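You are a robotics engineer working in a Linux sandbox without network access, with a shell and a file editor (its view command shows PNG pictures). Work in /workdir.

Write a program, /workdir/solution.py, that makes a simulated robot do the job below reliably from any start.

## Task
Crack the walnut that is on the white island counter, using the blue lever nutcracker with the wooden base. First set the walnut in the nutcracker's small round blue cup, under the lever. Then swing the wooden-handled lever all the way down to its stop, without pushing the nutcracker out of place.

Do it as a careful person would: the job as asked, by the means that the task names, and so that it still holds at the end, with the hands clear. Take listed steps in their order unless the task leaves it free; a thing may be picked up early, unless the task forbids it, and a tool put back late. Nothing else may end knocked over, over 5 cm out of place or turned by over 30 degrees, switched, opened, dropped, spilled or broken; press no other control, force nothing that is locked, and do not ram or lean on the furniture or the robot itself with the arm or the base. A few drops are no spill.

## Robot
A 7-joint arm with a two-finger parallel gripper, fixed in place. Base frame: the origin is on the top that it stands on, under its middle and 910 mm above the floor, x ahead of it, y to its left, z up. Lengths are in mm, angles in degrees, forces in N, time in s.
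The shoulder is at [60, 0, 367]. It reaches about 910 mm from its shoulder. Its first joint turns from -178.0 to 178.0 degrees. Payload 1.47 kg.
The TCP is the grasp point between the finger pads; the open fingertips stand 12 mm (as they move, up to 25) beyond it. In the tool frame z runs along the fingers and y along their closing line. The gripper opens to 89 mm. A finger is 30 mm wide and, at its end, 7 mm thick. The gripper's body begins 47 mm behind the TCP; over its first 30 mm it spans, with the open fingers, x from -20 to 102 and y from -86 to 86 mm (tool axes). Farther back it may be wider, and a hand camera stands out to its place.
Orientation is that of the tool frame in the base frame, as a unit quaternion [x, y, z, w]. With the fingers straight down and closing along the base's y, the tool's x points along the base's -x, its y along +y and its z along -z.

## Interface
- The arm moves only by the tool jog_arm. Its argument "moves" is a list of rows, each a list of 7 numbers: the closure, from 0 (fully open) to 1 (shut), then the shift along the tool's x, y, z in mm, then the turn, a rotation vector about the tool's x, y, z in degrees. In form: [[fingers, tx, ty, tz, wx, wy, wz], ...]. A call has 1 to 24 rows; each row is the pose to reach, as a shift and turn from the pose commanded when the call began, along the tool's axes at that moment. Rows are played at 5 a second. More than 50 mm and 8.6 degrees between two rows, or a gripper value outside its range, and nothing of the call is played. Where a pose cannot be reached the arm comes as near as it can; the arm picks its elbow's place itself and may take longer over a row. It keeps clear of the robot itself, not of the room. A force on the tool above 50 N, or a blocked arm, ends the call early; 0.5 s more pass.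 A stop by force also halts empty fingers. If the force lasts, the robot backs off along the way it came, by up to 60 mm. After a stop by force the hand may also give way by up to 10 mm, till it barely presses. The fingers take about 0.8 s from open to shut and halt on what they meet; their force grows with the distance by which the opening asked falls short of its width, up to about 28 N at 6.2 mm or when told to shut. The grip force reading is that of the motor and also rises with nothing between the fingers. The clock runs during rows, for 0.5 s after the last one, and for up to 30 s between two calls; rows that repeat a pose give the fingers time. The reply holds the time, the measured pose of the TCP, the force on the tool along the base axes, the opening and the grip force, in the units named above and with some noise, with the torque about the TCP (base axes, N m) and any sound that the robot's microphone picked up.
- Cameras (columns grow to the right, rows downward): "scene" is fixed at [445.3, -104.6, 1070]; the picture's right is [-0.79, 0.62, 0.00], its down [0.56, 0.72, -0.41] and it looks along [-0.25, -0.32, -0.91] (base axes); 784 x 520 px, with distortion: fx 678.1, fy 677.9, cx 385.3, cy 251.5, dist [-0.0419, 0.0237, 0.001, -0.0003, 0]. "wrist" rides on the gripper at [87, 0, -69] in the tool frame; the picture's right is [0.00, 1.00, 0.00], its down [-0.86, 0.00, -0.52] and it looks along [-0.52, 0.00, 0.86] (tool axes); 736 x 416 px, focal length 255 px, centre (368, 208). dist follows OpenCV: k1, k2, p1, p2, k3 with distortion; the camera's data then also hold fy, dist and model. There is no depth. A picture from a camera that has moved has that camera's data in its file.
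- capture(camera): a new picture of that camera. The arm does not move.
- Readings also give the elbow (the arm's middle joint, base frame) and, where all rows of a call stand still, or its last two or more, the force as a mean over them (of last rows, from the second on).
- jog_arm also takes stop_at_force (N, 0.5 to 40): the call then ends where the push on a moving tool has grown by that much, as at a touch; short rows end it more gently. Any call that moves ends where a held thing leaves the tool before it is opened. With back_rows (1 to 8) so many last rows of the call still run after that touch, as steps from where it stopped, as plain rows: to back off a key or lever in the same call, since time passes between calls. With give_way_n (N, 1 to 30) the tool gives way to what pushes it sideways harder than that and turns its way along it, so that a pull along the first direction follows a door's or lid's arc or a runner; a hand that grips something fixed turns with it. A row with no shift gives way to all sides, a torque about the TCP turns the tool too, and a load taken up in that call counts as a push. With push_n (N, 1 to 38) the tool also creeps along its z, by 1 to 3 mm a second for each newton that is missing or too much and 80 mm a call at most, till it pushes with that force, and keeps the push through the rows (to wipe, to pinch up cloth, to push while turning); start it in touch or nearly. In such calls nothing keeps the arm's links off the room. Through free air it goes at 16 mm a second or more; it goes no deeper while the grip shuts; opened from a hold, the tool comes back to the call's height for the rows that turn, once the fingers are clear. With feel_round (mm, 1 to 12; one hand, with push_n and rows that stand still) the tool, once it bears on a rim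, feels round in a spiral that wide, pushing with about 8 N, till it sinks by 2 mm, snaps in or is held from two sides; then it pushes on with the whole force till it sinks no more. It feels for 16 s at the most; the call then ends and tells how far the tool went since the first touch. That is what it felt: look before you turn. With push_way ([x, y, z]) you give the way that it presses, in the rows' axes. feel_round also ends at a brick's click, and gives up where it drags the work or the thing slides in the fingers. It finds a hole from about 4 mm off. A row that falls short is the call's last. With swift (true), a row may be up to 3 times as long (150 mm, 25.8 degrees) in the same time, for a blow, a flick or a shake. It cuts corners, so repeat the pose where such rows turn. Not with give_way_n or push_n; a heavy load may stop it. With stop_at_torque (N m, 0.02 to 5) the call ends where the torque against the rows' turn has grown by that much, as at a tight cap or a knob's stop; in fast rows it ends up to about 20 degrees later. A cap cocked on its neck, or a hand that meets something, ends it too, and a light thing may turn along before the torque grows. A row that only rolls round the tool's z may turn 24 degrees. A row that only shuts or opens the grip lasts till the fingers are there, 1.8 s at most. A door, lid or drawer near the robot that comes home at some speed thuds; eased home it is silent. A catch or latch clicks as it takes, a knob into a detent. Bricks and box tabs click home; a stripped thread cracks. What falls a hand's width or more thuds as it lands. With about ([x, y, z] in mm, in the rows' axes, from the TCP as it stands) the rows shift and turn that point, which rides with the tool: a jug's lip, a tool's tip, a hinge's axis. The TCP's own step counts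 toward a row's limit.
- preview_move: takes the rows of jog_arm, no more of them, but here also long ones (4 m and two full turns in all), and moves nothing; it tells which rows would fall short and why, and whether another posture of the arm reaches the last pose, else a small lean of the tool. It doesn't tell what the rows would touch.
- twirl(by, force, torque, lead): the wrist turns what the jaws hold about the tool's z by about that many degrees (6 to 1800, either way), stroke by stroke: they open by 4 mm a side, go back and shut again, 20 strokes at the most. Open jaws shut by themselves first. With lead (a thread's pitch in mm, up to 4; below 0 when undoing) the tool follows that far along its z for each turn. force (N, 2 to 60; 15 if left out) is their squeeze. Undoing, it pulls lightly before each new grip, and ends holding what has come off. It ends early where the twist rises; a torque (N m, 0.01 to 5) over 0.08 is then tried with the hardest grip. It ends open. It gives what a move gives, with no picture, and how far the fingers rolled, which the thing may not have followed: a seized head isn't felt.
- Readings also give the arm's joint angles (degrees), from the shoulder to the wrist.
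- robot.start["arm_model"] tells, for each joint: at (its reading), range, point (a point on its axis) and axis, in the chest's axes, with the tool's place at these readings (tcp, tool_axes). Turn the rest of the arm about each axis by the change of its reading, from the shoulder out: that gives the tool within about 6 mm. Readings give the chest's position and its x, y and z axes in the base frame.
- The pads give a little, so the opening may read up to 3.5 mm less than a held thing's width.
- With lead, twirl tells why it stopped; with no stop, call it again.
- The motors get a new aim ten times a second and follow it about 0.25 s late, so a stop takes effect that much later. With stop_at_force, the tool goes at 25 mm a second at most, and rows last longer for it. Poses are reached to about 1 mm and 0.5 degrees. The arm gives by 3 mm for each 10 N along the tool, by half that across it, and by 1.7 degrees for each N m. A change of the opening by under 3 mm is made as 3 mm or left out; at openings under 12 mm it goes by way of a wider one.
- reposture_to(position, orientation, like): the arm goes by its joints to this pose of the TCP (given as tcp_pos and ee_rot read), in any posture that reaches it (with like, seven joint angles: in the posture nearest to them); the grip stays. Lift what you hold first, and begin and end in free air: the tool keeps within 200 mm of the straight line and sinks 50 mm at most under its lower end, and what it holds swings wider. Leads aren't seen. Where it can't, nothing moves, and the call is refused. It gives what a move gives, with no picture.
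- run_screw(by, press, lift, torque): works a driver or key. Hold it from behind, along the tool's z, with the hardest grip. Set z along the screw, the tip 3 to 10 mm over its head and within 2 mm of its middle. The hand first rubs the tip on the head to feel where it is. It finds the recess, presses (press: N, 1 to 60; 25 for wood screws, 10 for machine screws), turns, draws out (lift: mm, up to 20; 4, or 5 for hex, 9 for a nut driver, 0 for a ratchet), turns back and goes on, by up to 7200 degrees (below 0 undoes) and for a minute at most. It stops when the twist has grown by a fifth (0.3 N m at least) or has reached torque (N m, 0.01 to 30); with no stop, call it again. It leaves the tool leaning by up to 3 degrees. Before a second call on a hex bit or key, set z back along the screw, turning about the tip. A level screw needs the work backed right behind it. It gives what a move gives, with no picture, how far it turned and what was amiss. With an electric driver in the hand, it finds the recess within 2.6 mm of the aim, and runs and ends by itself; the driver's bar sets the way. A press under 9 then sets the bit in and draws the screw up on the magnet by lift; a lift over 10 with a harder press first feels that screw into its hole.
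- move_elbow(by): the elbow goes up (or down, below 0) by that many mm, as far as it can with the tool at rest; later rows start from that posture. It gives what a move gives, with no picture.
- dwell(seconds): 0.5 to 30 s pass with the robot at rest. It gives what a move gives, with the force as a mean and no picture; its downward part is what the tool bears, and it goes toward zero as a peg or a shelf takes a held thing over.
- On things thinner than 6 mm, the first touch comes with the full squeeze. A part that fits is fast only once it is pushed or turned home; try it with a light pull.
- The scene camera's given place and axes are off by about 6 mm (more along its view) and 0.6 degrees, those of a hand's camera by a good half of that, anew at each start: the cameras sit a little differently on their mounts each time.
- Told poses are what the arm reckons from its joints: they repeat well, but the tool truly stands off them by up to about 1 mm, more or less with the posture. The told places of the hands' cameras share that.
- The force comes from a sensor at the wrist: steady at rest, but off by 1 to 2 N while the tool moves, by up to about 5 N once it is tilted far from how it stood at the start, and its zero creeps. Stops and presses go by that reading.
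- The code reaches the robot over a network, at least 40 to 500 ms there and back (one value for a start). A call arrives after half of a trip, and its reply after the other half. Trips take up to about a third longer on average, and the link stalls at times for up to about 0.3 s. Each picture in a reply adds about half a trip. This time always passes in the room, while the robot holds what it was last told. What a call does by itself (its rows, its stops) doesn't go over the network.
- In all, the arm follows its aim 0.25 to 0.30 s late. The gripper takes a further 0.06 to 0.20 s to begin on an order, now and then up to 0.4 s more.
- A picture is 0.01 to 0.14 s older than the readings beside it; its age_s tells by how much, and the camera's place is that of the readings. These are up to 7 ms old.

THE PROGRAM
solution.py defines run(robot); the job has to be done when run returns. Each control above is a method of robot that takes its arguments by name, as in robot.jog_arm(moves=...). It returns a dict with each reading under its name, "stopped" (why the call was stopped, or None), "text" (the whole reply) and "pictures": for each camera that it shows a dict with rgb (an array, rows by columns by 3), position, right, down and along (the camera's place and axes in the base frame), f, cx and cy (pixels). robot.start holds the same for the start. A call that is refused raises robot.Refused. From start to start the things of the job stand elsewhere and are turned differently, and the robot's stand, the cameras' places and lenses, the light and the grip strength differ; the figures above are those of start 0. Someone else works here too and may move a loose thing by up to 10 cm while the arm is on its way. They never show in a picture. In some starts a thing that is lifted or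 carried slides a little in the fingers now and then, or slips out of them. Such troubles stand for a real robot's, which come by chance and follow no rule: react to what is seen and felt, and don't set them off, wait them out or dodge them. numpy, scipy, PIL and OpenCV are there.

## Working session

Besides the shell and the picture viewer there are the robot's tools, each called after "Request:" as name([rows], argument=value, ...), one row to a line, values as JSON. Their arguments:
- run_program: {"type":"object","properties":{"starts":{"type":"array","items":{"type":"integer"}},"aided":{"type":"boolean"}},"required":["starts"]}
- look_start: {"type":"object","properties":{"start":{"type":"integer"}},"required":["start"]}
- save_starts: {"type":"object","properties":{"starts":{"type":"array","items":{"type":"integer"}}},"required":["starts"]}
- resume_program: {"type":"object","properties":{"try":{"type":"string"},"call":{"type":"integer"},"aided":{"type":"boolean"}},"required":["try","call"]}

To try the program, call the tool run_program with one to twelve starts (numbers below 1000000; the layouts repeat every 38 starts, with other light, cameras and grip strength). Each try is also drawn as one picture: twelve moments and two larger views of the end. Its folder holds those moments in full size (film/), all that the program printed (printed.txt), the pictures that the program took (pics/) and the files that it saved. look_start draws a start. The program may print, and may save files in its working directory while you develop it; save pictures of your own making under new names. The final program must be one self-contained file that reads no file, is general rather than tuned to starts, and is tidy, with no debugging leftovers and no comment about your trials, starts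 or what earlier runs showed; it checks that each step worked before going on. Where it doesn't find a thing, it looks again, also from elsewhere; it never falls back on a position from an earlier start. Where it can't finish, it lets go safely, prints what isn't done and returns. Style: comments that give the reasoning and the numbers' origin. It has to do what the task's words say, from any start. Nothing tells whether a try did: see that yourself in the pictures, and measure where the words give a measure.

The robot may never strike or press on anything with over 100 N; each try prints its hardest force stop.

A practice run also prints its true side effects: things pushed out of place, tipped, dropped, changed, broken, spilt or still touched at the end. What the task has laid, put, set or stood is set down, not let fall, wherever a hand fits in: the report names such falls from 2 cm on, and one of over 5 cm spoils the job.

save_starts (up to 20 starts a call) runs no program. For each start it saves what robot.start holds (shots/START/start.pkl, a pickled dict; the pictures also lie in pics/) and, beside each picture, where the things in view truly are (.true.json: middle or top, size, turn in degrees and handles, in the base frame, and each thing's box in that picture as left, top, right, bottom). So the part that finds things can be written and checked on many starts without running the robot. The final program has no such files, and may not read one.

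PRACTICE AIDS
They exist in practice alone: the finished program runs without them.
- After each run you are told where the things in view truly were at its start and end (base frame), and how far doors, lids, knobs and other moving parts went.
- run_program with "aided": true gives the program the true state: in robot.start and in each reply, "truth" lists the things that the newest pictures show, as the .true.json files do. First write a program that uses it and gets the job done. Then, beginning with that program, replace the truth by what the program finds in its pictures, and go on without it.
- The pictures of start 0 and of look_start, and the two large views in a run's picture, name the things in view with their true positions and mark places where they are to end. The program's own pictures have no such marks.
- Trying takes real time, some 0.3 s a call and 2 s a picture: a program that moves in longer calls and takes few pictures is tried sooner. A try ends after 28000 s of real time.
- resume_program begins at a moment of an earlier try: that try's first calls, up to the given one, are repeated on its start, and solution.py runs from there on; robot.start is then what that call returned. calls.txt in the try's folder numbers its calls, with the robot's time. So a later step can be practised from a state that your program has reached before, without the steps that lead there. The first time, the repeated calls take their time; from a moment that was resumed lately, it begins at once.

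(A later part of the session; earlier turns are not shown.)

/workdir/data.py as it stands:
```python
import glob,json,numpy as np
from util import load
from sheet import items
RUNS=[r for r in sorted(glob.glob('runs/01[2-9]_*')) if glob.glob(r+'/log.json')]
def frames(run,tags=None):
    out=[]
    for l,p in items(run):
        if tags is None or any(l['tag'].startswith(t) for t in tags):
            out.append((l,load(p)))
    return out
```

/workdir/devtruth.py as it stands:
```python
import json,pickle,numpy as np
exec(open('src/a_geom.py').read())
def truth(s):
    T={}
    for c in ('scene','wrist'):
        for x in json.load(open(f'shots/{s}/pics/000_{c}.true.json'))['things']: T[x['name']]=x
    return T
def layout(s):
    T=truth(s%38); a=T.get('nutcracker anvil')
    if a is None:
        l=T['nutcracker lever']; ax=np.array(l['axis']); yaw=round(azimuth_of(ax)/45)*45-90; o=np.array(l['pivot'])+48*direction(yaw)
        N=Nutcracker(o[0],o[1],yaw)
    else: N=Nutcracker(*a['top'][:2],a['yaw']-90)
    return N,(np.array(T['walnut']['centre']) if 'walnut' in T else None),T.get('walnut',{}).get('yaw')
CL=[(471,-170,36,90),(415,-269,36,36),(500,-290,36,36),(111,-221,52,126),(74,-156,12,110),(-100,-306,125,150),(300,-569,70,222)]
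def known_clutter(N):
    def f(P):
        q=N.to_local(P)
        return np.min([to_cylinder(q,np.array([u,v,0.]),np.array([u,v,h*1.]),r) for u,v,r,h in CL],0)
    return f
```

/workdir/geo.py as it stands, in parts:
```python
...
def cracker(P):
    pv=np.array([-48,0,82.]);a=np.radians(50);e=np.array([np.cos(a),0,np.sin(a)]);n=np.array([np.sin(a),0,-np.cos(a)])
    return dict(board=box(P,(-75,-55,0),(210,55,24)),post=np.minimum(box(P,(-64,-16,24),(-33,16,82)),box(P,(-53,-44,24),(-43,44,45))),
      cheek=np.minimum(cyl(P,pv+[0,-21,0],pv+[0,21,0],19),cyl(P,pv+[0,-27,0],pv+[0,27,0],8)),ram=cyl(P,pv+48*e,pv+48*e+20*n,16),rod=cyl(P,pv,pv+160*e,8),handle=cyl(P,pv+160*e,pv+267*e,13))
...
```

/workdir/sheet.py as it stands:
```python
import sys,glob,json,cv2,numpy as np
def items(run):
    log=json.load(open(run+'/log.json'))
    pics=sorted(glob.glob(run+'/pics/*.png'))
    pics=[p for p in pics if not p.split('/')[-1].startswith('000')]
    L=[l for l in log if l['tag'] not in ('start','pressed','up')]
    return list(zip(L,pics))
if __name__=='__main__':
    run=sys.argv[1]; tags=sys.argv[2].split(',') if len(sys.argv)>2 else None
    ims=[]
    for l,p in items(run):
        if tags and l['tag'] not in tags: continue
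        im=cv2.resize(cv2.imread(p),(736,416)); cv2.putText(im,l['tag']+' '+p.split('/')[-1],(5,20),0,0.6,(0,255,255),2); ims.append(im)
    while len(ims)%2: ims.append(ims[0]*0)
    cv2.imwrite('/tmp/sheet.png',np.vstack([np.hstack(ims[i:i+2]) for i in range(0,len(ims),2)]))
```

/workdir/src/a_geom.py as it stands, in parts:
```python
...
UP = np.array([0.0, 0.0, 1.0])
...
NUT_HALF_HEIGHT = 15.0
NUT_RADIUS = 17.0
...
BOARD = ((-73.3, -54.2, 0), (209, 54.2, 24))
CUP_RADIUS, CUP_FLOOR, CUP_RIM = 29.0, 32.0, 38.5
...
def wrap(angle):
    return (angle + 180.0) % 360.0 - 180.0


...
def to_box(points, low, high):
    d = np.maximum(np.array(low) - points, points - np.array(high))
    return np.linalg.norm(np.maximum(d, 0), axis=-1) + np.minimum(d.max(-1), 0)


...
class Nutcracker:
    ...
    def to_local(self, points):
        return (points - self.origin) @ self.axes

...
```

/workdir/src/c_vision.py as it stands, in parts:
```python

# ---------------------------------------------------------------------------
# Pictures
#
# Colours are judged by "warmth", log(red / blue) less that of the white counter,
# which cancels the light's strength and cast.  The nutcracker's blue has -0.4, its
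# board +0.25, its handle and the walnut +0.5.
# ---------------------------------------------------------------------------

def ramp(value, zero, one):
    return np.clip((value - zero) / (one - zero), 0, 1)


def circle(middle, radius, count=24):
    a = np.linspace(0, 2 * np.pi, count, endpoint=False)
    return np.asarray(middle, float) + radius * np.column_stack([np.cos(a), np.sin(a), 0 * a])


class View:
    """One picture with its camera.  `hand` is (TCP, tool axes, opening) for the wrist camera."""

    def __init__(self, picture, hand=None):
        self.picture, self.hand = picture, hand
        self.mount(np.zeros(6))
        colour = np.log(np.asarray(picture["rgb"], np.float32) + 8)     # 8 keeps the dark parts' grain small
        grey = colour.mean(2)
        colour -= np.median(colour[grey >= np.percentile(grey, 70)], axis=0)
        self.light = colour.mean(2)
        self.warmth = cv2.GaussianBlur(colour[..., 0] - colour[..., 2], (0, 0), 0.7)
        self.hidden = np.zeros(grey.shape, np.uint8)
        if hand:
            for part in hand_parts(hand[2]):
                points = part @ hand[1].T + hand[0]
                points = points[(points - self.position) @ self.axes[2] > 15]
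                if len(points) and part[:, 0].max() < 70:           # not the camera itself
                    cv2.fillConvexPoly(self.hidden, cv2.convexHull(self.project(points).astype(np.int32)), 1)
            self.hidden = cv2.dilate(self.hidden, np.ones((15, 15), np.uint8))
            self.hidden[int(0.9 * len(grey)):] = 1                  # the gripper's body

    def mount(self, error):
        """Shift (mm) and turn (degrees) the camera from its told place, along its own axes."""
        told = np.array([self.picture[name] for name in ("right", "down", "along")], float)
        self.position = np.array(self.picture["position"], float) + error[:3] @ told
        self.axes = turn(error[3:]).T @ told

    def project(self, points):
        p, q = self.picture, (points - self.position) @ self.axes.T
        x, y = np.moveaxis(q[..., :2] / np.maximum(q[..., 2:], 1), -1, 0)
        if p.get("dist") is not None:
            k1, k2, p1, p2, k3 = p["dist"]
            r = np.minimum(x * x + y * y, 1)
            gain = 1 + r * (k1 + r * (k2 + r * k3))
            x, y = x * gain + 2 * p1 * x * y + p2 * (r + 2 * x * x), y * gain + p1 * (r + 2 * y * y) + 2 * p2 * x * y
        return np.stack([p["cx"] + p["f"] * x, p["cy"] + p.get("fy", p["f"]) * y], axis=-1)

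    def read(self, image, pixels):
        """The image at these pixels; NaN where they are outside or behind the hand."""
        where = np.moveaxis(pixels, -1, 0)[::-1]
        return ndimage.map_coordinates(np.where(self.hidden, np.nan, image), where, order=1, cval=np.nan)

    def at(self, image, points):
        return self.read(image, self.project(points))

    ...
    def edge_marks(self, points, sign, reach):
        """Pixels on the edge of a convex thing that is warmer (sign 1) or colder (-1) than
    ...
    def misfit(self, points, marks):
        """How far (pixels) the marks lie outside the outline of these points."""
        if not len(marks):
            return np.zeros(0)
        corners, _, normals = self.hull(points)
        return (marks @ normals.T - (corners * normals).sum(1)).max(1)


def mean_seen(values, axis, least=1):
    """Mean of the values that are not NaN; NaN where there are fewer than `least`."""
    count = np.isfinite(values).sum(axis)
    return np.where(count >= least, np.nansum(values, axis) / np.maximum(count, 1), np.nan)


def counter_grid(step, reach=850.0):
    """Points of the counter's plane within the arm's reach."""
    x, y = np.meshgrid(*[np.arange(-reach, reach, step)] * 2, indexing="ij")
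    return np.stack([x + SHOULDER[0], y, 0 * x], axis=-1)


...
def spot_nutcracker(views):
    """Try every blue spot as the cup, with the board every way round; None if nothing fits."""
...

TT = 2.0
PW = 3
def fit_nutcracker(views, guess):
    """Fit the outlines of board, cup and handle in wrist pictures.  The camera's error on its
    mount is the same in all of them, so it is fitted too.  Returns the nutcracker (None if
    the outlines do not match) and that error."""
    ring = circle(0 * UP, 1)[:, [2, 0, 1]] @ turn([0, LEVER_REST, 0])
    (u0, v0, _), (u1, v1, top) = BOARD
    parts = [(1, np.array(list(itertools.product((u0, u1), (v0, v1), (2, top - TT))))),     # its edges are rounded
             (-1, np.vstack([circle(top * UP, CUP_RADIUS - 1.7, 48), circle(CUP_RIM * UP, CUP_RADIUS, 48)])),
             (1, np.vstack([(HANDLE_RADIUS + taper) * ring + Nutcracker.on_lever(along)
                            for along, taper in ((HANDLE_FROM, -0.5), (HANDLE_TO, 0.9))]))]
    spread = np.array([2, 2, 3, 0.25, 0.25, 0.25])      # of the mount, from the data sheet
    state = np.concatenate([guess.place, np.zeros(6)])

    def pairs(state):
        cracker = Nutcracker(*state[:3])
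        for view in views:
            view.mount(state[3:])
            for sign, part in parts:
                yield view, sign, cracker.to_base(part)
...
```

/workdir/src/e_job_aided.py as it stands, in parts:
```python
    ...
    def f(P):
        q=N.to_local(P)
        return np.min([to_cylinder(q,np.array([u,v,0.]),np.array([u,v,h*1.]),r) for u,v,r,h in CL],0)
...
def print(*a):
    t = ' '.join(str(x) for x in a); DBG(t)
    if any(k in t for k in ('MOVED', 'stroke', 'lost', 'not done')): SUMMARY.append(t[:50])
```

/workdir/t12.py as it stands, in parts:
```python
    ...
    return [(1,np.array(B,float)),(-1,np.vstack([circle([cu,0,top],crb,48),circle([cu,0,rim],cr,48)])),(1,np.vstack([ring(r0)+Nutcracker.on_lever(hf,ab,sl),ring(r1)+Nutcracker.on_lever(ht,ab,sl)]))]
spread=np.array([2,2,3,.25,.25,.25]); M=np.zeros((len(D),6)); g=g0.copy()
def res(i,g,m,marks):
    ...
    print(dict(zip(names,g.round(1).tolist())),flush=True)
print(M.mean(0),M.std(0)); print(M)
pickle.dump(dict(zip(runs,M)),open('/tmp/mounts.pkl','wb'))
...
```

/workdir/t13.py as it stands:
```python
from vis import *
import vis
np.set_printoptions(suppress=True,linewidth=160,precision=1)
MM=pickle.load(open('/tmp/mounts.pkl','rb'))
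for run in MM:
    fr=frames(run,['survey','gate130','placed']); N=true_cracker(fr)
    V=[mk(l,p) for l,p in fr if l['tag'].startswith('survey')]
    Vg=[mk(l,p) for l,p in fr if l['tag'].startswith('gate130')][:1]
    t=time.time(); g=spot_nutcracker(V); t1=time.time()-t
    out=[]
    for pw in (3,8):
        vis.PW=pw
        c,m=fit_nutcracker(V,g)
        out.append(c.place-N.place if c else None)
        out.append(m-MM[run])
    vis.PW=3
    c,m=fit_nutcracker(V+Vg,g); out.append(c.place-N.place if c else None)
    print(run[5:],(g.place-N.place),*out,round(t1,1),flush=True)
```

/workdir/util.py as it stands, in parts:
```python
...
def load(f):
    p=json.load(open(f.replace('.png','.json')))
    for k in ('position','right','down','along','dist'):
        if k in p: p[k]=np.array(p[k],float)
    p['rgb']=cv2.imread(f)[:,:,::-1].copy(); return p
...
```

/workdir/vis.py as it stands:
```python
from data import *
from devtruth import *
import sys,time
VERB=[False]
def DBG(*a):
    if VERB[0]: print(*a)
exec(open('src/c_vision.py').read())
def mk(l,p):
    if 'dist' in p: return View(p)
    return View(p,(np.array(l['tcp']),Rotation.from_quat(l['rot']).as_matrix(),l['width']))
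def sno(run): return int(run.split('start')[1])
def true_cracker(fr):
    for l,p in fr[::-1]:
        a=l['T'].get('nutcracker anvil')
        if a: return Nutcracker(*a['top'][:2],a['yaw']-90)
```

```bash
cd /workdir && python3 - <<'E'
s=open('src/c_vision.py').read()
s=s.replace('''        return np.stack([p["cx"] + p["f"] * x, p["cy"] + p.get("fy", p["f"]) * y], axis=-1)''','''        return np.stack([p["cx"] + p["f"] * x, p["cy"] + p.get("fy", p["f"]) * y], axis=-1) - 0.5    # pixels' middles''')
s=s.replace("np.array([2, 2, 3, 0.25, 0.25, 0.25])","np.array([2, 2.5, 4.5, 0.25, 0.25, 0.25])")
open('src/c_vision.py','w').write(s)
E
sed -i 's/spread=np.array(\[2,2,3,/spread=np.array([2,2.5,4.5,/; s/print(M.mean(0),M.std(0)); print(M)/print(M.mean(0),M.std(0))/' t12.py; python3 t12.py | tail -13
sed -i 's/out.append(c.place-N.place if c else None)/out.append(wrap(c.place-N.place) if c else None)/; s/for pw in (3,8)/for pw in (2,5)/; s/(g.place-N.place)/wrap(g.place-N.place)/' t13.py; python3 t13.py
```

```text
('survey', 0) 4885 [-0.75 -0.49 -0.01  0.25  0.5 ]
('survey', 1) 4183 [-1.   -0.54 -0.24  0.24  0.5 ]
('survey', 2) 2938 [-1.72 -0.8  -0.14  0.38  0.91]
('gate13', 0) 318 [-0.56 -0.12  0.27  0.67  0.99]
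('gate13', 1) 1047 [-1.12 -0.27  0.28  0.95  1.48]
('placed', 0) 144 [-0.62 -0.25  0.37  0.87  1.34]
('placed', 1) 932 [-1.91 -0.3   0.44  1.22  2.4 ]
('over', 0) 831 [-1.01 -0.55 -0.02  0.49  1.15]
('over', 1) 870 [-1.5  -0.8  -0.18  0.48  1.03]
('over', 2) 839 [-2.41 -1.41 -0.49  0.48  1.53]
('after', 0) 729 [-0.73 -0.24  0.23  0.73  1.09]
('after', 1) 889 [-1.64 -0.4   0.16  0.62  0.91]
('after', 2) 743 [-0.53 -0.1   0.42  1.04  2.71]
015_start1 [0. 3. 1.] [ 0.6 -1.8 -0.1] [ 0.6 -1.6 -1.5 -0.1 -0.   0.1] [ 0.5 -1.6 -0.1] [ 0.5 -1.4 -1.3 -0.1 -0.   0.1] [ 0.1 -1.   0.1] 0.3
015_start11 [ 0. -3.  1.] [ 0.7 -1.7 -0. ] [ 1.2 -1.3 -1.4 -0.1 -0.1  0.1] [ 0.9 -1.5  0. ] [ 1.  -1.2 -1.4 -0.1 -0.1  0.1] [-0.6 -1.3 -0. ] 0.3
015_start12 [-6.  3. -3.] [-0.4  1.1  0. ] [-0.1 -0.6  0.5 -0.2  0.  -0.1] [-0.8  1.3 -0. ] [ 0.1 -0.   1.  -0.1 -0.  -0. ] [-0.7  1.1 -0.1] 0.3
015_start13 [-11.  -4.  -3.] [-0.6 -1.8  0. ] [ 0.5 -1.4 -1.3 -0.1  0.   0.2] [-1.6 -2.1 -0. ] [ 1.3 -1.  -0.8 -0.1 -0.   0.3] [-1.2 -0.5  0.2] 0.3
015_start14 [2. 2. 2.] [-0.5 -1.7 -0. ] [-0.  -2.5 -1.9 -0.2  0.  -0. ] [-0.6 -0.9 -0.1] [-0.1 -1.2 -1.  -0.1  0.1  0. ] [-0.2  0.3  0. ] 0.3
015_start16 [-6.  3.  1.] [1.  1.4 0. ] [-1.8 -1.6 -0.5 -0.2  0.1 -0.2] [ 0.   1.1 -0. ] [-0.9 -1.  -0.1 -0.2  0.1 -0.1] [ 0.2  1.8 -0. ] 0.3
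015_start2 [-6. -3. -3.] [-0.5 -2.8 -0.1] [ 1.6 -1.6 -1.5 -0.1 -0.   0.2] [-1.1 -2.7 -0.1] [ 2.1 -1.  -1.  -0.  -0.   0.2] [-2.1 -1.8 -0.1] 0.3
015_start3 [ 6. -9.  1.] [ 2.8 -1.7  0.1] [ 0.5 -3.1 -2.7 -0.2 -0.1 -0. ] [ 2.6 -1.4  0.1] [ 0.3 -2.2 -2.4 -0.1 -0.1 -0. ] [ 0.7 -0.8  0. ] 0.3
015_start6 [1. 2. 1.] [ 3.  -0.8  0.1] [-1.6 -3.3 -2.9 -0.2  0.1 -0.1] [ 2.8 -1.1  0.1] [-1.1 -3.4 -3.  -0.2  0.1 -0.1] [ 0.9 -0.   0.1] 0.3
015_start7 [ 1. -3.  1.] [ 2.  -0.7 -0.1] [ 0.7 -1.7 -2.2 -0.1 -0.2 -0. ] [ 1.6 -0.7 -0.1] [ 0.8 -1.5 -1.9 -0.1 -0.2 -0. ] [ 1.  -0.2 -0.1] 0.3
015_start8 [-5.  3.  1.] [ 1.8 -1.5  0.1] [ 0.6 -2.5 -1.9 -0.2 -0.1 -0. ] [ 1.2 -1.4  0.1] [ 1.  -1.7 -1.4 -0.1 -0.1  0. ] [ 0.4 -0.7  0.1] 0.3
015_start9 [1. 8. 1.] [5.2 0.4 0.2] [-2.4 -2.9 -3.  -0.2 -0.  -0.3] [5.1 1.  0.2] [-2.7 -2.6 -2.6 -0.2  0.  -0.3] [3.3 1.2 0.2] 0.3
018_start22 [  2. -10.  -2.] [-0.2 -3.  -0.1] [-1.2 -2.  -2.7 -0.1  0.1  0. ] [ 0.3 -2.8 -0. ] [-1.5 -1.4 -2.4 -0.   0.1 -0. ] [ 0.8 -2.4  0. ] 0.3
019_start18 [ 7. -3.  1.] [ 0.4 -0.  -0. ] [ 0.9 -1.3 -0.1 -0.2 -0.1  0.1] [-0.  -0.1 -0.1] [ 1.  -0.7  0.1 -0.1 -0.1  0.1] [-0.  -0.3 -0.2] 0.3
019_start20 [ 1. -4. -3.] [ 1.8 -2.1 -0.1] [ 1.  -2.5 -2.5 -0.2 -0.1  0.1] [ 1.8 -2.1 -0. ] [ 1.1 -2.4 -2.4 -0.2 -0.1  0.1] [ 1.  -1.3  0. ] 0.3
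019_start21 [ 2.  4. -2.] [-0.4 -3.6 -0.1] [-0.3 -2.7 -3.4 -0.1  0.   0. ] [ 0.  -2.7 -0.1] [-0.6 -1.5 -2.6 -0.   0.1  0. ] [ 1.2 -1.9  0.1] 0.3
019_start23 [-5.  2.  1.] [-3.8 -4.3 -0.8] [ 3.6  0.1 -0.5 -0.1 -0.1  0.6] [-2.7 -3.5 -0.7] [ 2.3  0.  -0.6 -0.  -0.   0.5] [-1.3 -1.7 -0.2] 0.3
019_start24 [ 6. -3.  1.] [0.9 0.4 0.1] [-2.2 -1.3 -1.1 -0.1  0.2 -0.1] [0.7 0.5 0.1] [-1.9 -0.9 -0.9 -0.1  0.2 -0.1] [-0.7  1.7  0.2] 0.3
019_start25 [1. 2. 1.] [-0.2 -3.  -0.2] [ 1.  -2.7 -2.  -0.2  0.   0.2] [-0.9 -2.7 -0.2] [ 1.2 -1.8 -1.3 -0.1  0.   0.2] [ 0.  -0.8  0.2] 0.3
019_start32 [-5.  2.  1.] [-0.3 -2.  -0.1] [ 1.5 -0.8 -1.4 -0.1 -0.   0.1] [-0.3 -2.3 -0.1] [ 1.8 -1.1 -1.5 -0.1 -0.1  0.1] [-0.9 -2.4 -0.1] 0.2
019_start33 [ 0. -3.  1.] [ 0.5 -1.7 -0. ] [ 1.2 -1.2 -1.  -0.1 -0.1  0.1] [ 1.  -1.9 -0. ] [ 1.  -1.7 -1.5 -0.1 -0.1  0.1] [-0.8 -0.8  0. ] 0.3
019_start34 [ 0. -3.  1.] [ 1.  -1.  -0.1] [ 0.6 -2.1 -1.4 -0.2 -0.  -0. ] [-0.  -1.8 -0.2] [ 2.  -1.9 -1.2 -0.1 -0.1  0.1] [-0.1 -1.1 -0.1] 0.3
019_start4 [-4. -4. -2.] [-3.  -1.8 -0.3] [ 2.4 -1.7 -1.9 -0.1 -0.1  0.2] [-3.2 -1.5 -0.3] [ 2.5 -1.1 -1.6 -0.1 -0.1  0.3] [-2.8 -0.2 -0.2] 0.3
```

```bash
cd /workdir && python3 sheet.py runs/019_start20 look100,look40,grip,lifted,gate130,gate60,down,placed
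```

```text
(no output)
```

View /tmp/sheet.png

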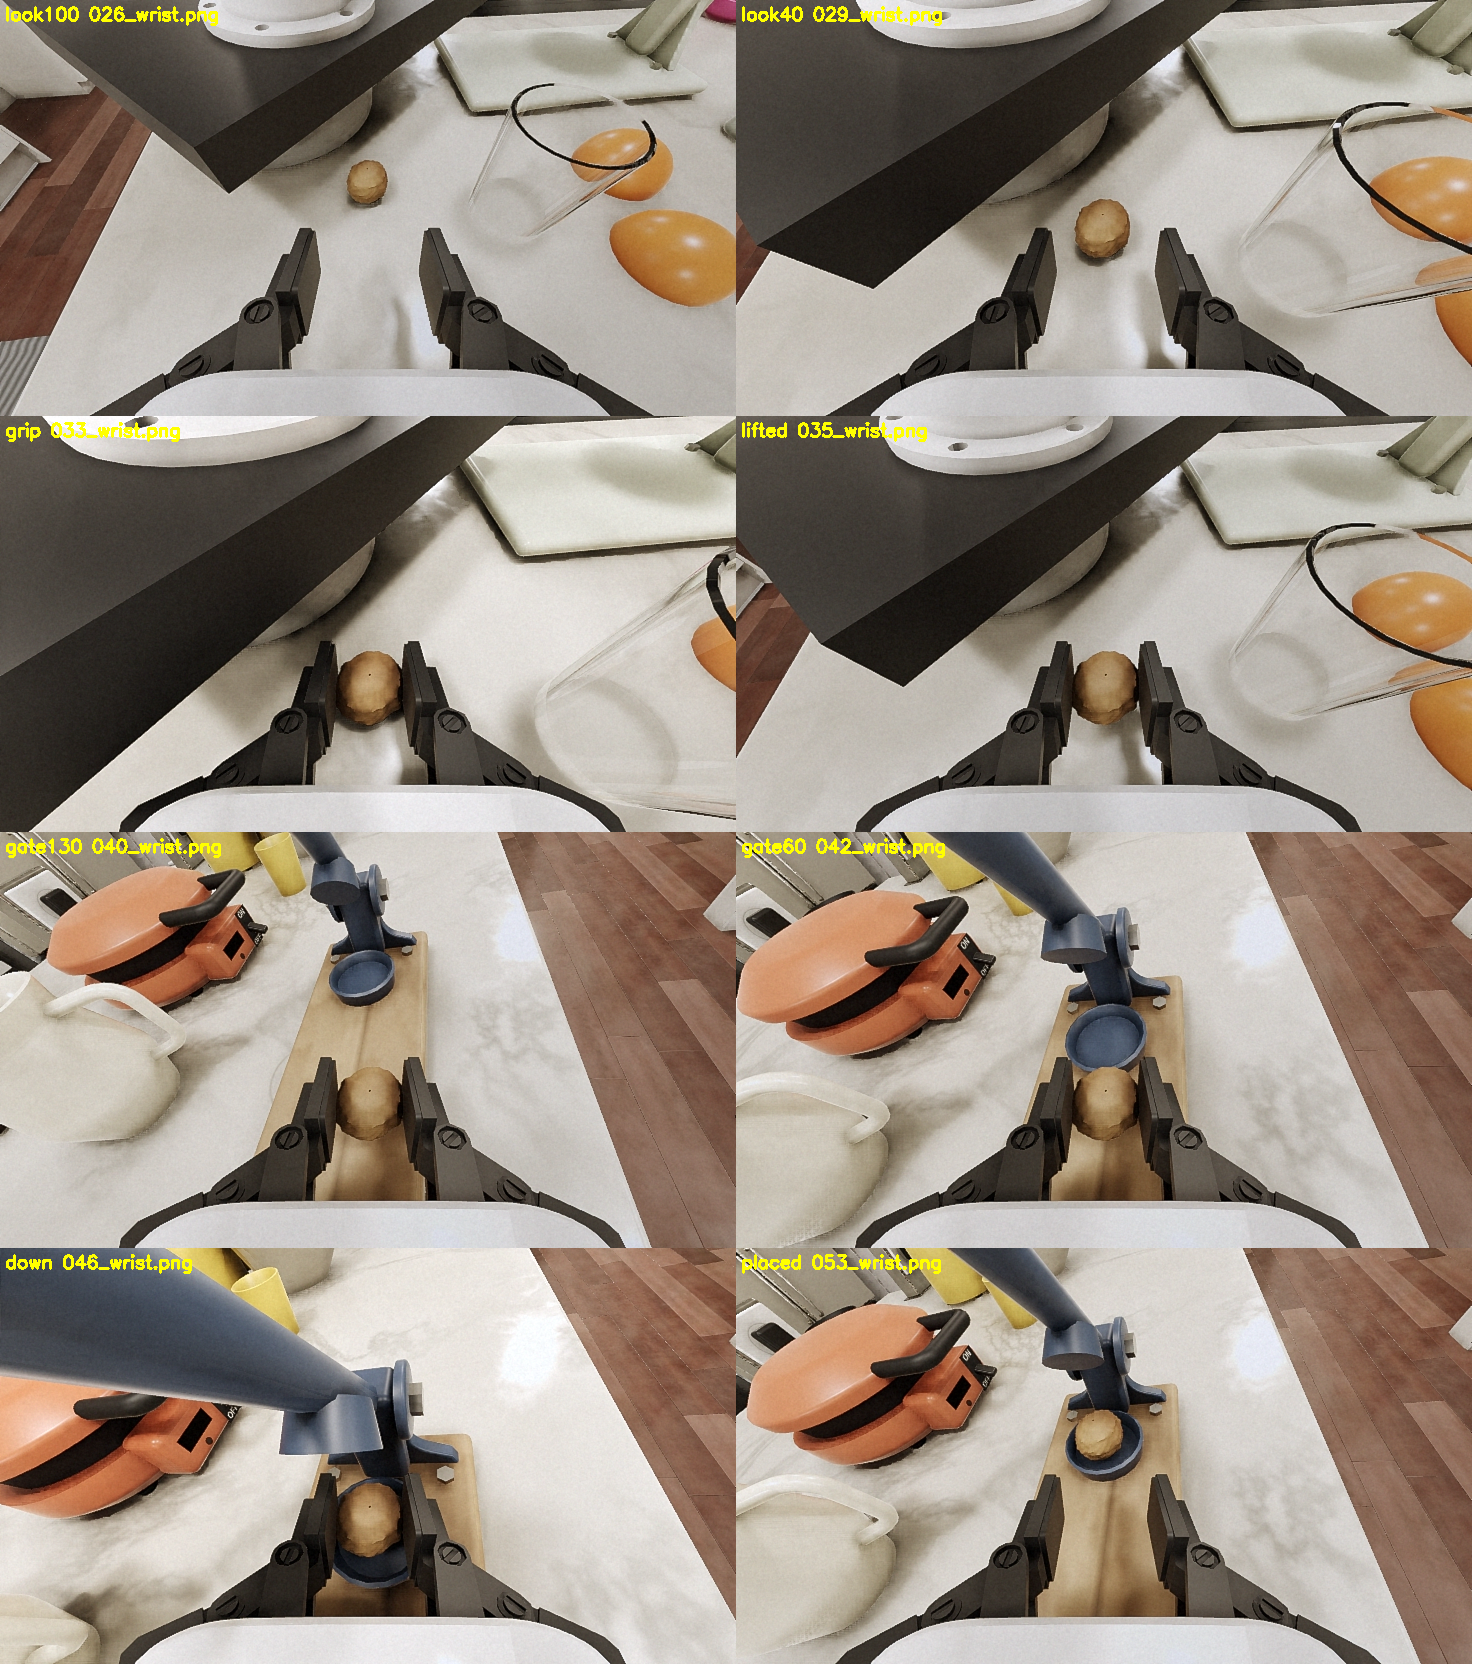

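```bash
cd /workdir && python3 - <<'E'
s=open('src/c_vision.py').read()
s=s.replace('''    def mount(self, error):''','''    def ring(self, middles, radius, count=12):
        """Circles of this radius (mm) that face the camera: how balls there would be outlined."""
        sight = middles - self.position
        across = np.cross(sight, self.axes[1])
        frame = np.stack([across, np.cross(sight, across)], axis=-2)
        frame /= np.linalg.norm(frame, axis=-1, keepdims=True)
        return middles[..., None, :] + circle(0 * UP, radius, count)[:, :2] @ frame

    def mount(self, error):''')
s+='''

# ---------------------------------------------------------------------------
# Finding the walnut
# ---------------------------------------------------------------------------

def walnut_likeness(view, middles):
    """For each place, the share of directions in which a brown disc of the walnut's size ends.
    Bigger things, such as fruit, end in half of the directions at the most."""
    likeness = np.zeros(len(middles))
    brown = view.at(view.warmth, middles) > 0.2
    inside, outside = (view.at(view.warmth, view.ring(middles[brown], r)) for r in (10, 24))
    ends = ramp(inside, 0.15, 0.25) * ramp(inside - outside, 0.04, 0.14)
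    likeness[brown] = np.nan_to_num(mean_seen(ends, -1, 8))
    return likeness


def spot_walnut(views, places):
    """The place that looks most like the walnut (in two pictures, if there are several), or None."""
    likeness = np.sort([walnut_likeness(view, places) for view in views], axis=0)
    scores = likeness[-2:].min(0) + 0.01 * likeness.sum(0)
    best = scores.argmax()
    far = np.linalg.norm(places - places[best], axis=1) > 30
    DBG('nut', places[best], scores[best].round(2), likeness[:, best].round(2), 'next', scores[far].max(initial=0).round(2), places[far][scores[far].argmax()] if far.any() else '')
    return fit_walnut(views, places[best]) if scores[best] > 0.7 else None


def fit_walnut(views, guess):
    """Refine the walnut's x and y by its outline in the pictures that show it well."""
    views = [view for view in views if walnut_likeness(view, guess[None])[0] > 0.6]

    def outlines(state):
        return [view.ring(np.array([*state[:2], guess[2]]), state[2], 24) for view in views]

    def misfits(state):
        return np.concatenate([view.misfit(ring, m) for view, ring, m in zip(views, outlines(state), marks)]
                              + [state - [*guess[:2], NUT_RADIUS]])

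    state = np.array([*guess[:2], NUT_RADIUS])
    for reach in (8, 5):
        marks = [view.edge_marks(ring, 1, reach) for view, ring in zip(views, outlines(state))]
        state = least_squares(misfits, state, loss="soft_l1", f_scale=2).x
    DBG('  nutfit', state.round(1), [len(m) for m in marks])
    return np.array([*state[:2], guess[2]])


def resting_places(cracker):
    """Where the walnut's middle can be: over the counter, the board or the cup's floor."""
    places = counter_grid(4, 750).reshape(-1, 3)
    local = cracker.to_local(places)
    places[to_box(local + UP, *BOARD) < 0, 2] = BOARD[1][2]
    places[np.linalg.norm(local, axis=1) < CUP_RADIUS, 2] = CUP_FLOOR
    return places + NUT_HALF_HEIGHT * UP
'''
s=s.replace("TT = 2.0","TT = 0.5")
open('src/c_vision.py','w').write(s)
E
cat > t14.py <<'E'
from vis import *
import vis
np.set_printoptions(suppress=True,linewidth=160,precision=1)
LOG=[]
vis.DBG=lambda *a: LOG.append(a)
for run in [r for r in RUNS if r[5:8] in('015','019','018')]:
    fr=frames(run); N=true_cracker(fr)
    S=[(l,p) for l,p in fr if l['tag'].startswith('survey')]
    V=[mk(l,p) for l,p in S]
    c,m=fit_nutcracker(V,spot_nutcracker(V)); P=resting_places(c)
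    t=time.time(); LOG.clear(); w=spot_walnut(V,P); t=time.time()-t
    tr=np.array(S[-1][0]['T']['walnut']['centre'])
    print(run[5:],wrap(c.place-N.place),'| survey',None if w is None else (w-tr)[:2],LOG[0][2],LOG[0][5],'r',LOG[-1][1][2],round(t,1),end=' | ')
    for l,p in fr:
        if l['tag'] in('look100','look40','placed','lost','again'):
            v=mk(l,p); v.mount(m); LOG.clear()
            w=spot_walnut([v],P); tr=np.array(l['T']['walnut']['centre'])
            print(l['tag'][-3:],None if w is None else (w-tr)[:2],LOG[0][2],LOG[0][5],end='; ')
    print(flush=True)
E
python3 t14.py
```

```text
015_start1 [ 0.5 -1.6 -0.1] | survey [ 1.  -1.7] 1.06 0.96 r 16.5 0.3 | 100 [ 1.6 -1. ] 1.01 0.93; k40 [ 1.6 -0.6] 1.01 0.83; ced [ 1.9 -2. ] 1.01 1.01; 
015_start11 [ 1.  -1.3  0. ] | survey [ 0.1 -1.5] 1.06 0.95 r 16.7 0.2 | 100 [-1.3 -0.8] 1.01 1.01; k40 [-1.2 -0.5] 1.01 1.01; ced [ 1.5 -1.1] 1.01 1.01; 
015_start12 [-0.3  1.6  0. ] | survey [-0.   1.3] 1.06 0.93 r 17.1 0.3 | 100 [-0.2  1.3] 1.01 0.94; k40 [133.5 212.9] 0.93 0.91; 100 [-0.7  1.2] 1.01 1.01; k40 [-0.9  0.7] 1.01 0.8; ost [-192.  -104.9] 0.7 0.68; ain [-0.6  1.4] 1.01 0.95; 100 [-1.2  1.3] 1.01 0.94; k40 [-1.4  0.9] 1.01 0.7; ced [-0.5  0.8] 1.01 1.01; 
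015_start13 [-1.1 -2.1 -0. ] | survey [-1.7 -1.3] 1.05 1.03 r 16.4 0.2 | 100 [-1.  1.] 1.01 1.01; k40 [-0.3  0.6] 1.01 0.95; 100 [-1.2  0.9] 1.01 1.0; k40 [-0.6  0.4] 1.01 0.93; ced [ 0.3 -0.4] 1.01 1.01; 
015_start14 [-0.2 -1.5 -0. ] | survey [-1.2 -0.5] 1.06 0.96 r 17.0 0.2 | 100 [-0.2  1.4] 1.01 1.01; k40 [300.5  59.1] 0.93 0.88; 100 [-0.9  1.4] 1.01 0.93; k40 [-0.7  1.7] 1.01 1.01; ost [298.6  48.8] 1.01 0.88; ain [-0.4 -1. ] 1.01 0.96; 100 [-2.4  1.3] 1.01 0.76; k40 [-1.9  1.2] 1.01 0.85; ost [-160.9 -220.7] 0.74 0.72; ain [-1.7 -1.2] 1.01 0.96; 100 [ 1.  -0.1] 1.01 1.01; k40 [ 0.4 -0.1] 1.01 1.01; ced [ 1. -3.] 1.01 1.01; 
015_start16 [ 0.6  1.4 -0. ] | survey [-0.4  1.5] 1.06 0.95 r 16.1 0.2 | 100 [-0.3  0.2] 1.01 0.93; k40 [-0.5  0.5] 1.01 0.93; ost [ 142.9 -103. ] 0.76 0.73; ain [186.4 494.7] 1.01 1.0; 100 [ 32.6 321.9] 0.98 0.91; k40 [0.3 2.4] 0.96 0.93; ced [288.3 110. ] 1.01 1.01; 
015_start2 [-0.9 -2.6 -0.1] | survey [-0.8 -2.1] 1.05 0.99 r 16.3 0.3 | 100 [ 1.9 -1.7] 1.01 0.94; k40 [ 1.4 -1.4] 1.01 0.61; ced [ 0.2 -3.1] 1.01 1.01; 
015_start3 [ 2.9 -1.3  0.1] | survey [ 1.4 -1.9] 1.05 0.98 r 16.6 0.2 | 100 [0.9 1. ] 1.01 0.84; k40 [0.7 1.1] 1.01 0.76; ced [337.7 -63.6] 1.01 0.95; 
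015_start6 [ 3.1 -0.7  0.1] | survey [ 1.1 -1.3] 1.05 0.96 r 16.0 0.2 | 100 [3.  0.8] 1.01 1.01; k40 [3.6 2.7] 1.01 0.64; 100 [2.9 2.4] 1.01 0.58; k40 [2.5 2.2] 1.01 0.64; ced [ 3.9 -1.4] 1.01 1.0; 
015_start7 [ 2.  -0.6 -0.1] | survey [ 0.5 -0. ] 1.05 1.0 r 16.5 0.2 | 100 [-0.5  0. ] 1.01 1.01; k40 [ 0.1 -0.2] 1.01 1.01; ced [ 1.  -0.4] 1.01 0.97; 
015_start8 [ 1.5 -1.3  0.1] | survey [ 0.3 -1.9] 1.04 0.94 r 16.7 0.2 | 100 [ 0.3 -0.6] 1.01 1.01; k40 [ 0.6 -0.7] 1.01 0.79; ced [295.7 110.5] 1.01 0.96; 
015_start9 [5.3 0.8 0.2] | survey [ 3.7 -0. ] 1.06 1.0 r 16.5 0.2 | 100 [0.4 2.5] 1.01 1.01; k40 [0.4 2.8] 1.01 1.01; ced [4.9 0.7] 1.01 0.97; 
018_start22 [ 0.1 -2.8 -0.1] | survey [-0.5 -1.9] 1.06 1.0 r 16.8 0.2 | 100 [-1.1 -0.1] 1.01 0.76; k40 [-0.6 -0.2] 1.01 0.82; ced [ 0.8 -1.9] 1.01 1.01; 
019_start18 [-0.9  0.3 -0. ] | survey [-0.4  0.8] 1.06 1.0 r 16.0 0.2 | 100 [-0.1  0.4] 1.01 0.79; k40 [-0.6  0.3] 1.01 0.77; ced [-1.4  0.4] 1.01 1.01; 
019_start20 [ 1.6 -1.8 -0. ] | survey [ 1.4 -1.7] 1.06 0.94 r 17.3 0.3 | 100 [ 1.5 -2.7] 1.01 0.93; k40 [ 1.2 -2.1] 1.01 0.99; ced [297.9 101. ] 0.98 0.94; 
019_start21 [ 0.  -2.8 -0.1] | survey [ 0.1 -1.6] 1.06 1.0 r 16.3 0.2 | 100 [ 1.6 -0.6] 1.01 0.97; k40 [ 1.7 -0.2] 1.01 0.9; ced [ 0.3 -1.2] 1.0 0.83; 
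019_start23 [-3.2 -3.5 -0.7] | survey [-1.8 -0.8] 1.05 1.0 r 16.3 0.2 | 100 [ 0.  -1.7] 1.01 1.01; k40 [ 0.  -1.9] 1.01 1.01; ced [291.1 106.1] 1.01 0.97; 
019_start24 [1.2 0.6 0.1] | survey [ 0.6 -0.3] 1.06 0.99 r 17.3 0.3 | 100 [-0.6  2.2] 1.01 0.88; k40 [-0.1  1.9] 1.01 0.79; 100 [-0.5  2.2] 1.01 0.62; k40 [-0.6  2.3] 1.01 0.72; ain [ 1.2 -0.5] 1.01 1.01; 100 [2.3 1.8] 1.01 1.01; k40 [2.  1.7] 1.01 0.77; ced [335.2 -61.1] 0.97 0.93; 
019_start25 [-0.5 -2.7 -0.2] | survey [-0.1 -0.9] 1.06 1.0 r 17.1 0.3 | 100 [-0.7  0.8] 1.01 1.01; k40 [-203.2 -168.2] 0.88 0.87; 100 [-0.3  0.7] 1.01 1.01; k40 [-0.4  1.2] 1.01 1.01; ced [ 1.4 -0.5] 1.01 1.01; 
019_start32 [-0.4 -2.1 -0.1] | survey [-1.5 -1.1] 1.06 0.93 r 16.8 0.3 | 100 [-1.6 -1.1] 1.01 0.76; k40 [-0.9 -0.8] 1.01 0.82; ced [-0.6 -1.3] 1.01 1.01; 
019_start33 [ 1.  -1.7  0. ] | survey [ 1.  -1.2] 1.06 1.02 r 17.2 0.2 | 100 [-0.8 -1.6] 1.01 0.89; k40 [-1.4 -1.2] 1.01 1.01; ced [ 1.5 -2.1] 1.01 0.99; 
019_start34 [ 0.5 -1.3 -0.1] | survey [ 0.6 -0.4] 1.06 0.98 r 16.6 0.3 | 100 [ 1.7 -0.1] 1.01 0.75; k40 [ 2.  -0.4] 1.01 0.74; ced [ 0.5 -1.3] 1.01 1.01; 
019_start4 [-3.  -1.6 -0.3] | survey [-1.6 -0.7] 1.06 0.98 r 16.8 0.3 | 100 [0.3 0.1] 1.01 1.01; k40 [0.  0.5] 1.01 0.99; ced [-2.1 -1.2] 1.01 1.01; 
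```

```bash
cd /workdir && cat > t15.py <<'E'
from vis import *
import vis
np.set_printoptions(suppress=True,linewidth=160,precision=2)
MM=pickle.load(open('/tmp/mounts.pkl','rb'))
crops=[];FP=[];TP=[]
def feats(v,p):
    col=np.log(v.picture['rgb'].astype(np.float32)+8); g=col.mean(2); col-=np.median(col[g>=np.percentile(g,70)],axis=0)
    ins=np.vstack([v.ring(p,10),v.ring(p,5)]); out=v.ring(p,24)
    rg,gb=col[...,0]-col[...,1],col[...,1]-col[...,2]
    return [np.nanmean(v.at(x,ins)) for x in (rg,gb,v.light)]+[np.nanmean(v.at(x,out)) for x in (rg,gb,v.light)]+[np.nanstd(v.at(v.warmth,ins))]
for run in MM:
    fr=frames(run); N=true_cracker(fr); P=resting_places(N)
    for l,p in fr:
        if l['tag'][:6] in('survey','look10','look40','placed','again'):
            v=mk(l,p); v.mount(MM[run]); L=walnut_likeness(v,P)
            if 'walnut' not in l['T']: continue
            tr=np.array(l['T']['walnut']['centre']); d=np.linalg.norm(P-tr,axis=1)
            if L[d<6].max(initial=0)>0.6: TP.append(feats(v,P[d<6][L[d<6].argmax()])+[L[d<6].max()])
            L[d<30]=0
            if L.max()>0.8:
                q=P[L.argmax()]; FP.append(feats(v,q)+[L.max()])
                px=v.project(q); r=np.linalg.norm(v.project(v.ring(q,17))[0]-px)
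                M=np.array([[r*3/40,0,px[0]-r*3],[0,r*3/40,px[1]-r*3]])
                crops.append(cv2.warpAffine(p['rgb'][:,:,::-1].copy(),M,(80,80),flags=cv2.WARP_INVERSE_MAP|cv2.INTER_LINEAR))
TP=np.array(TP);FP=np.array(FP); print(len(TP),len(FP))
print(np.percentile(TP,[0,2,10,50,90,98,100],axis=0)); print(np.percentile(FP,[0,2,10,50,90,98,100],axis=0))
while len(crops)%18: crops.append(crops[0]*0)
cv2.imwrite('/tmp/sheet.png',np.vstack([np.hstack(crops[i:i+18]) for i in range(0,len(crops),18)]))
pickle.dump((TP,FP),open('/tmp/f.pkl','wb'))
E
python3 t15.py
```

```text
223 215
[[ 0.11  0.22 -1.4  -0.1  -0.2  -1.57  0.03  0.88]
 [ 0.13  0.25 -0.8  -0.08 -0.17 -1.41  0.04  0.95]
 [ 0.14  0.28 -0.65 -0.02 -0.04 -1.03  0.05  1.  ]
 [ 0.19  0.32 -0.46  0.01  0.01 -0.09  0.09  1.  ]
 [ 0.24  0.38 -0.33  0.04  0.05 -0.03  0.13  1.  ]
 [ 0.28  0.42 -0.28  0.07  0.11  0.01  0.15  1.  ]
 [ 0.37  0.48 -0.24  0.1   0.16  0.14  0.17  1.  ]]
[[ 0.11 -0.68 -1.99 -0.01 -0.17 -1.43  0.01  0.8 ]
 [ 0.13  0.14 -1.66  0.02  0.02 -1.32  0.03  0.84]
 [ 0.21  0.21 -1.51  0.05  0.08 -1.02  0.07  0.92]
 [ 0.39  0.46 -0.72  0.16  0.19 -0.32  0.16  0.99]
 [ 0.71  0.75 -0.45  0.35  0.36 -0.16  0.24  1.  ]
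 [ 0.83  0.82 -0.37  0.39  0.44 -0.1   0.3   1.  ]
 [ 1.34  0.85 -0.22  0.45  0.5  -0.05  0.34  1.  ]]
```

View /tmp/sheet.png

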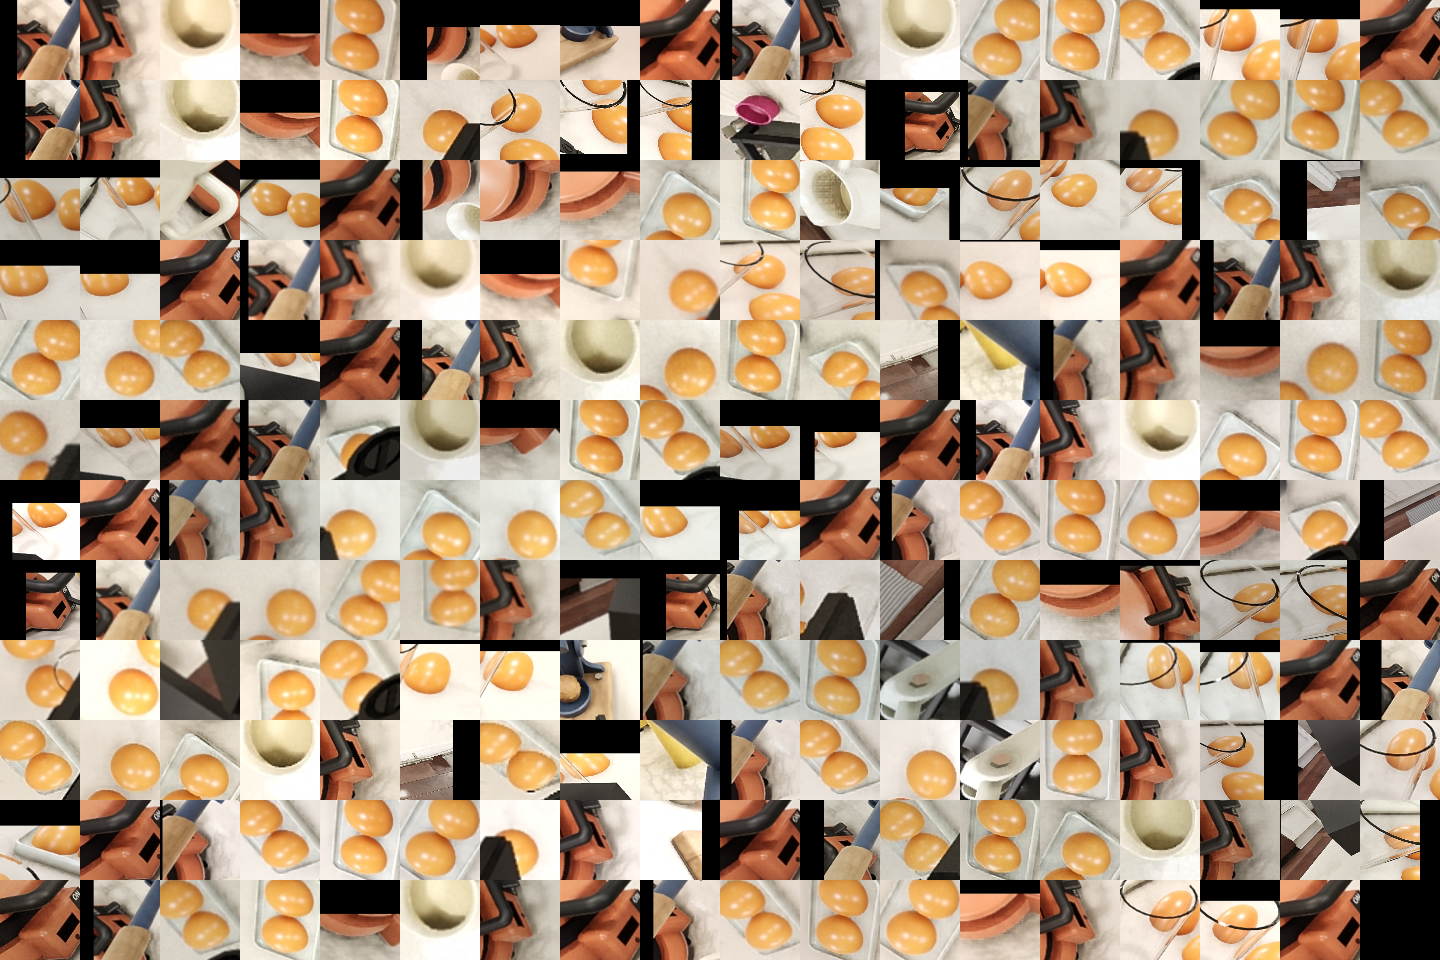

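```bash
cd /workdir && python3 - <<'E'
s=open('src/c_vision.py').read()
a=s.index("def walnut_likeness"); b=s.index("def spot_walnut")
s=s[:a]+'''def walnut_likeness(view, middles):
    """For each place, the share of directions in which a brown disc of the walnut's size ends.
    Orange things are both bigger and warmer (over 0.85) than it."""
    likeness = np.zeros(len(middles))
    brown = view.at(view.warmth, middles) > 0.2
    inside, outside = (view.at(view.warmth, view.ring(middles[brown], r)) for r in (10, 23))
    ground = np.where(np.isclose(middles[brown, 2:], BOARD[1][2] + NUT_HALF_HEIGHT), 0.25, 0.0)
    ends = ramp(inside, 0.15, 0.25) * ramp(inside - outside, 0.04, 0.14) * ramp(outside - ground, 0.3, 0.15)
    likeness[brown] = np.nan_to_num(mean_seen(ends, -1, 9) * ramp(mean_seen(inside, -1), 1.0, 0.85))
    return likeness


'''+s[b:]
open('src/c_vision.py','w').write(s)
E
sed -i 's/if L.max()>0.8/if L.max()>0.7/' t15.py; python3 t15.py
```

```text
219 186
[[ 0.1   0.22 -1.4  -0.12 -0.21 -1.49  0.03  0.78]
 [ 0.13  0.25 -0.8  -0.1  -0.18 -1.43  0.04  0.86]
 [ 0.15  0.28 -0.66 -0.06 -0.11 -1.13  0.05  0.92]
 [ 0.19  0.33 -0.47  0.01  0.01 -0.09  0.09  1.  ]
 [ 0.25  0.39 -0.34  0.02  0.03 -0.02  0.13  1.  ]
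 [ 0.29  0.45 -0.28  0.06  0.1   0.01  0.15  1.  ]
 [ 0.37  0.48 -0.21  0.1   0.16  0.14  0.17  1.  ]]
[[ 0.07 -0.44 -1.61 -0.05 -0.15 -1.17  0.01  0.7 ]
 [ 0.09  0.09 -1.39 -0.04 -0.06 -0.97  0.02  0.7 ]
 [ 0.13  0.12 -1.09 -0.01 -0.04 -0.83  0.03  0.73]
 [ 0.22  0.25 -0.67  0.05  0.03 -0.61  0.1   0.79]
 [ 0.35  0.5  -0.41  0.1   0.11 -0.15  0.19  0.88]
 [ 0.39  0.65 -0.34  0.12  0.16 -0.1   0.24  0.93]
 [ 0.88  0.71 -0.17  0.25  0.21 -0.07  0.27  1.  ]]
```

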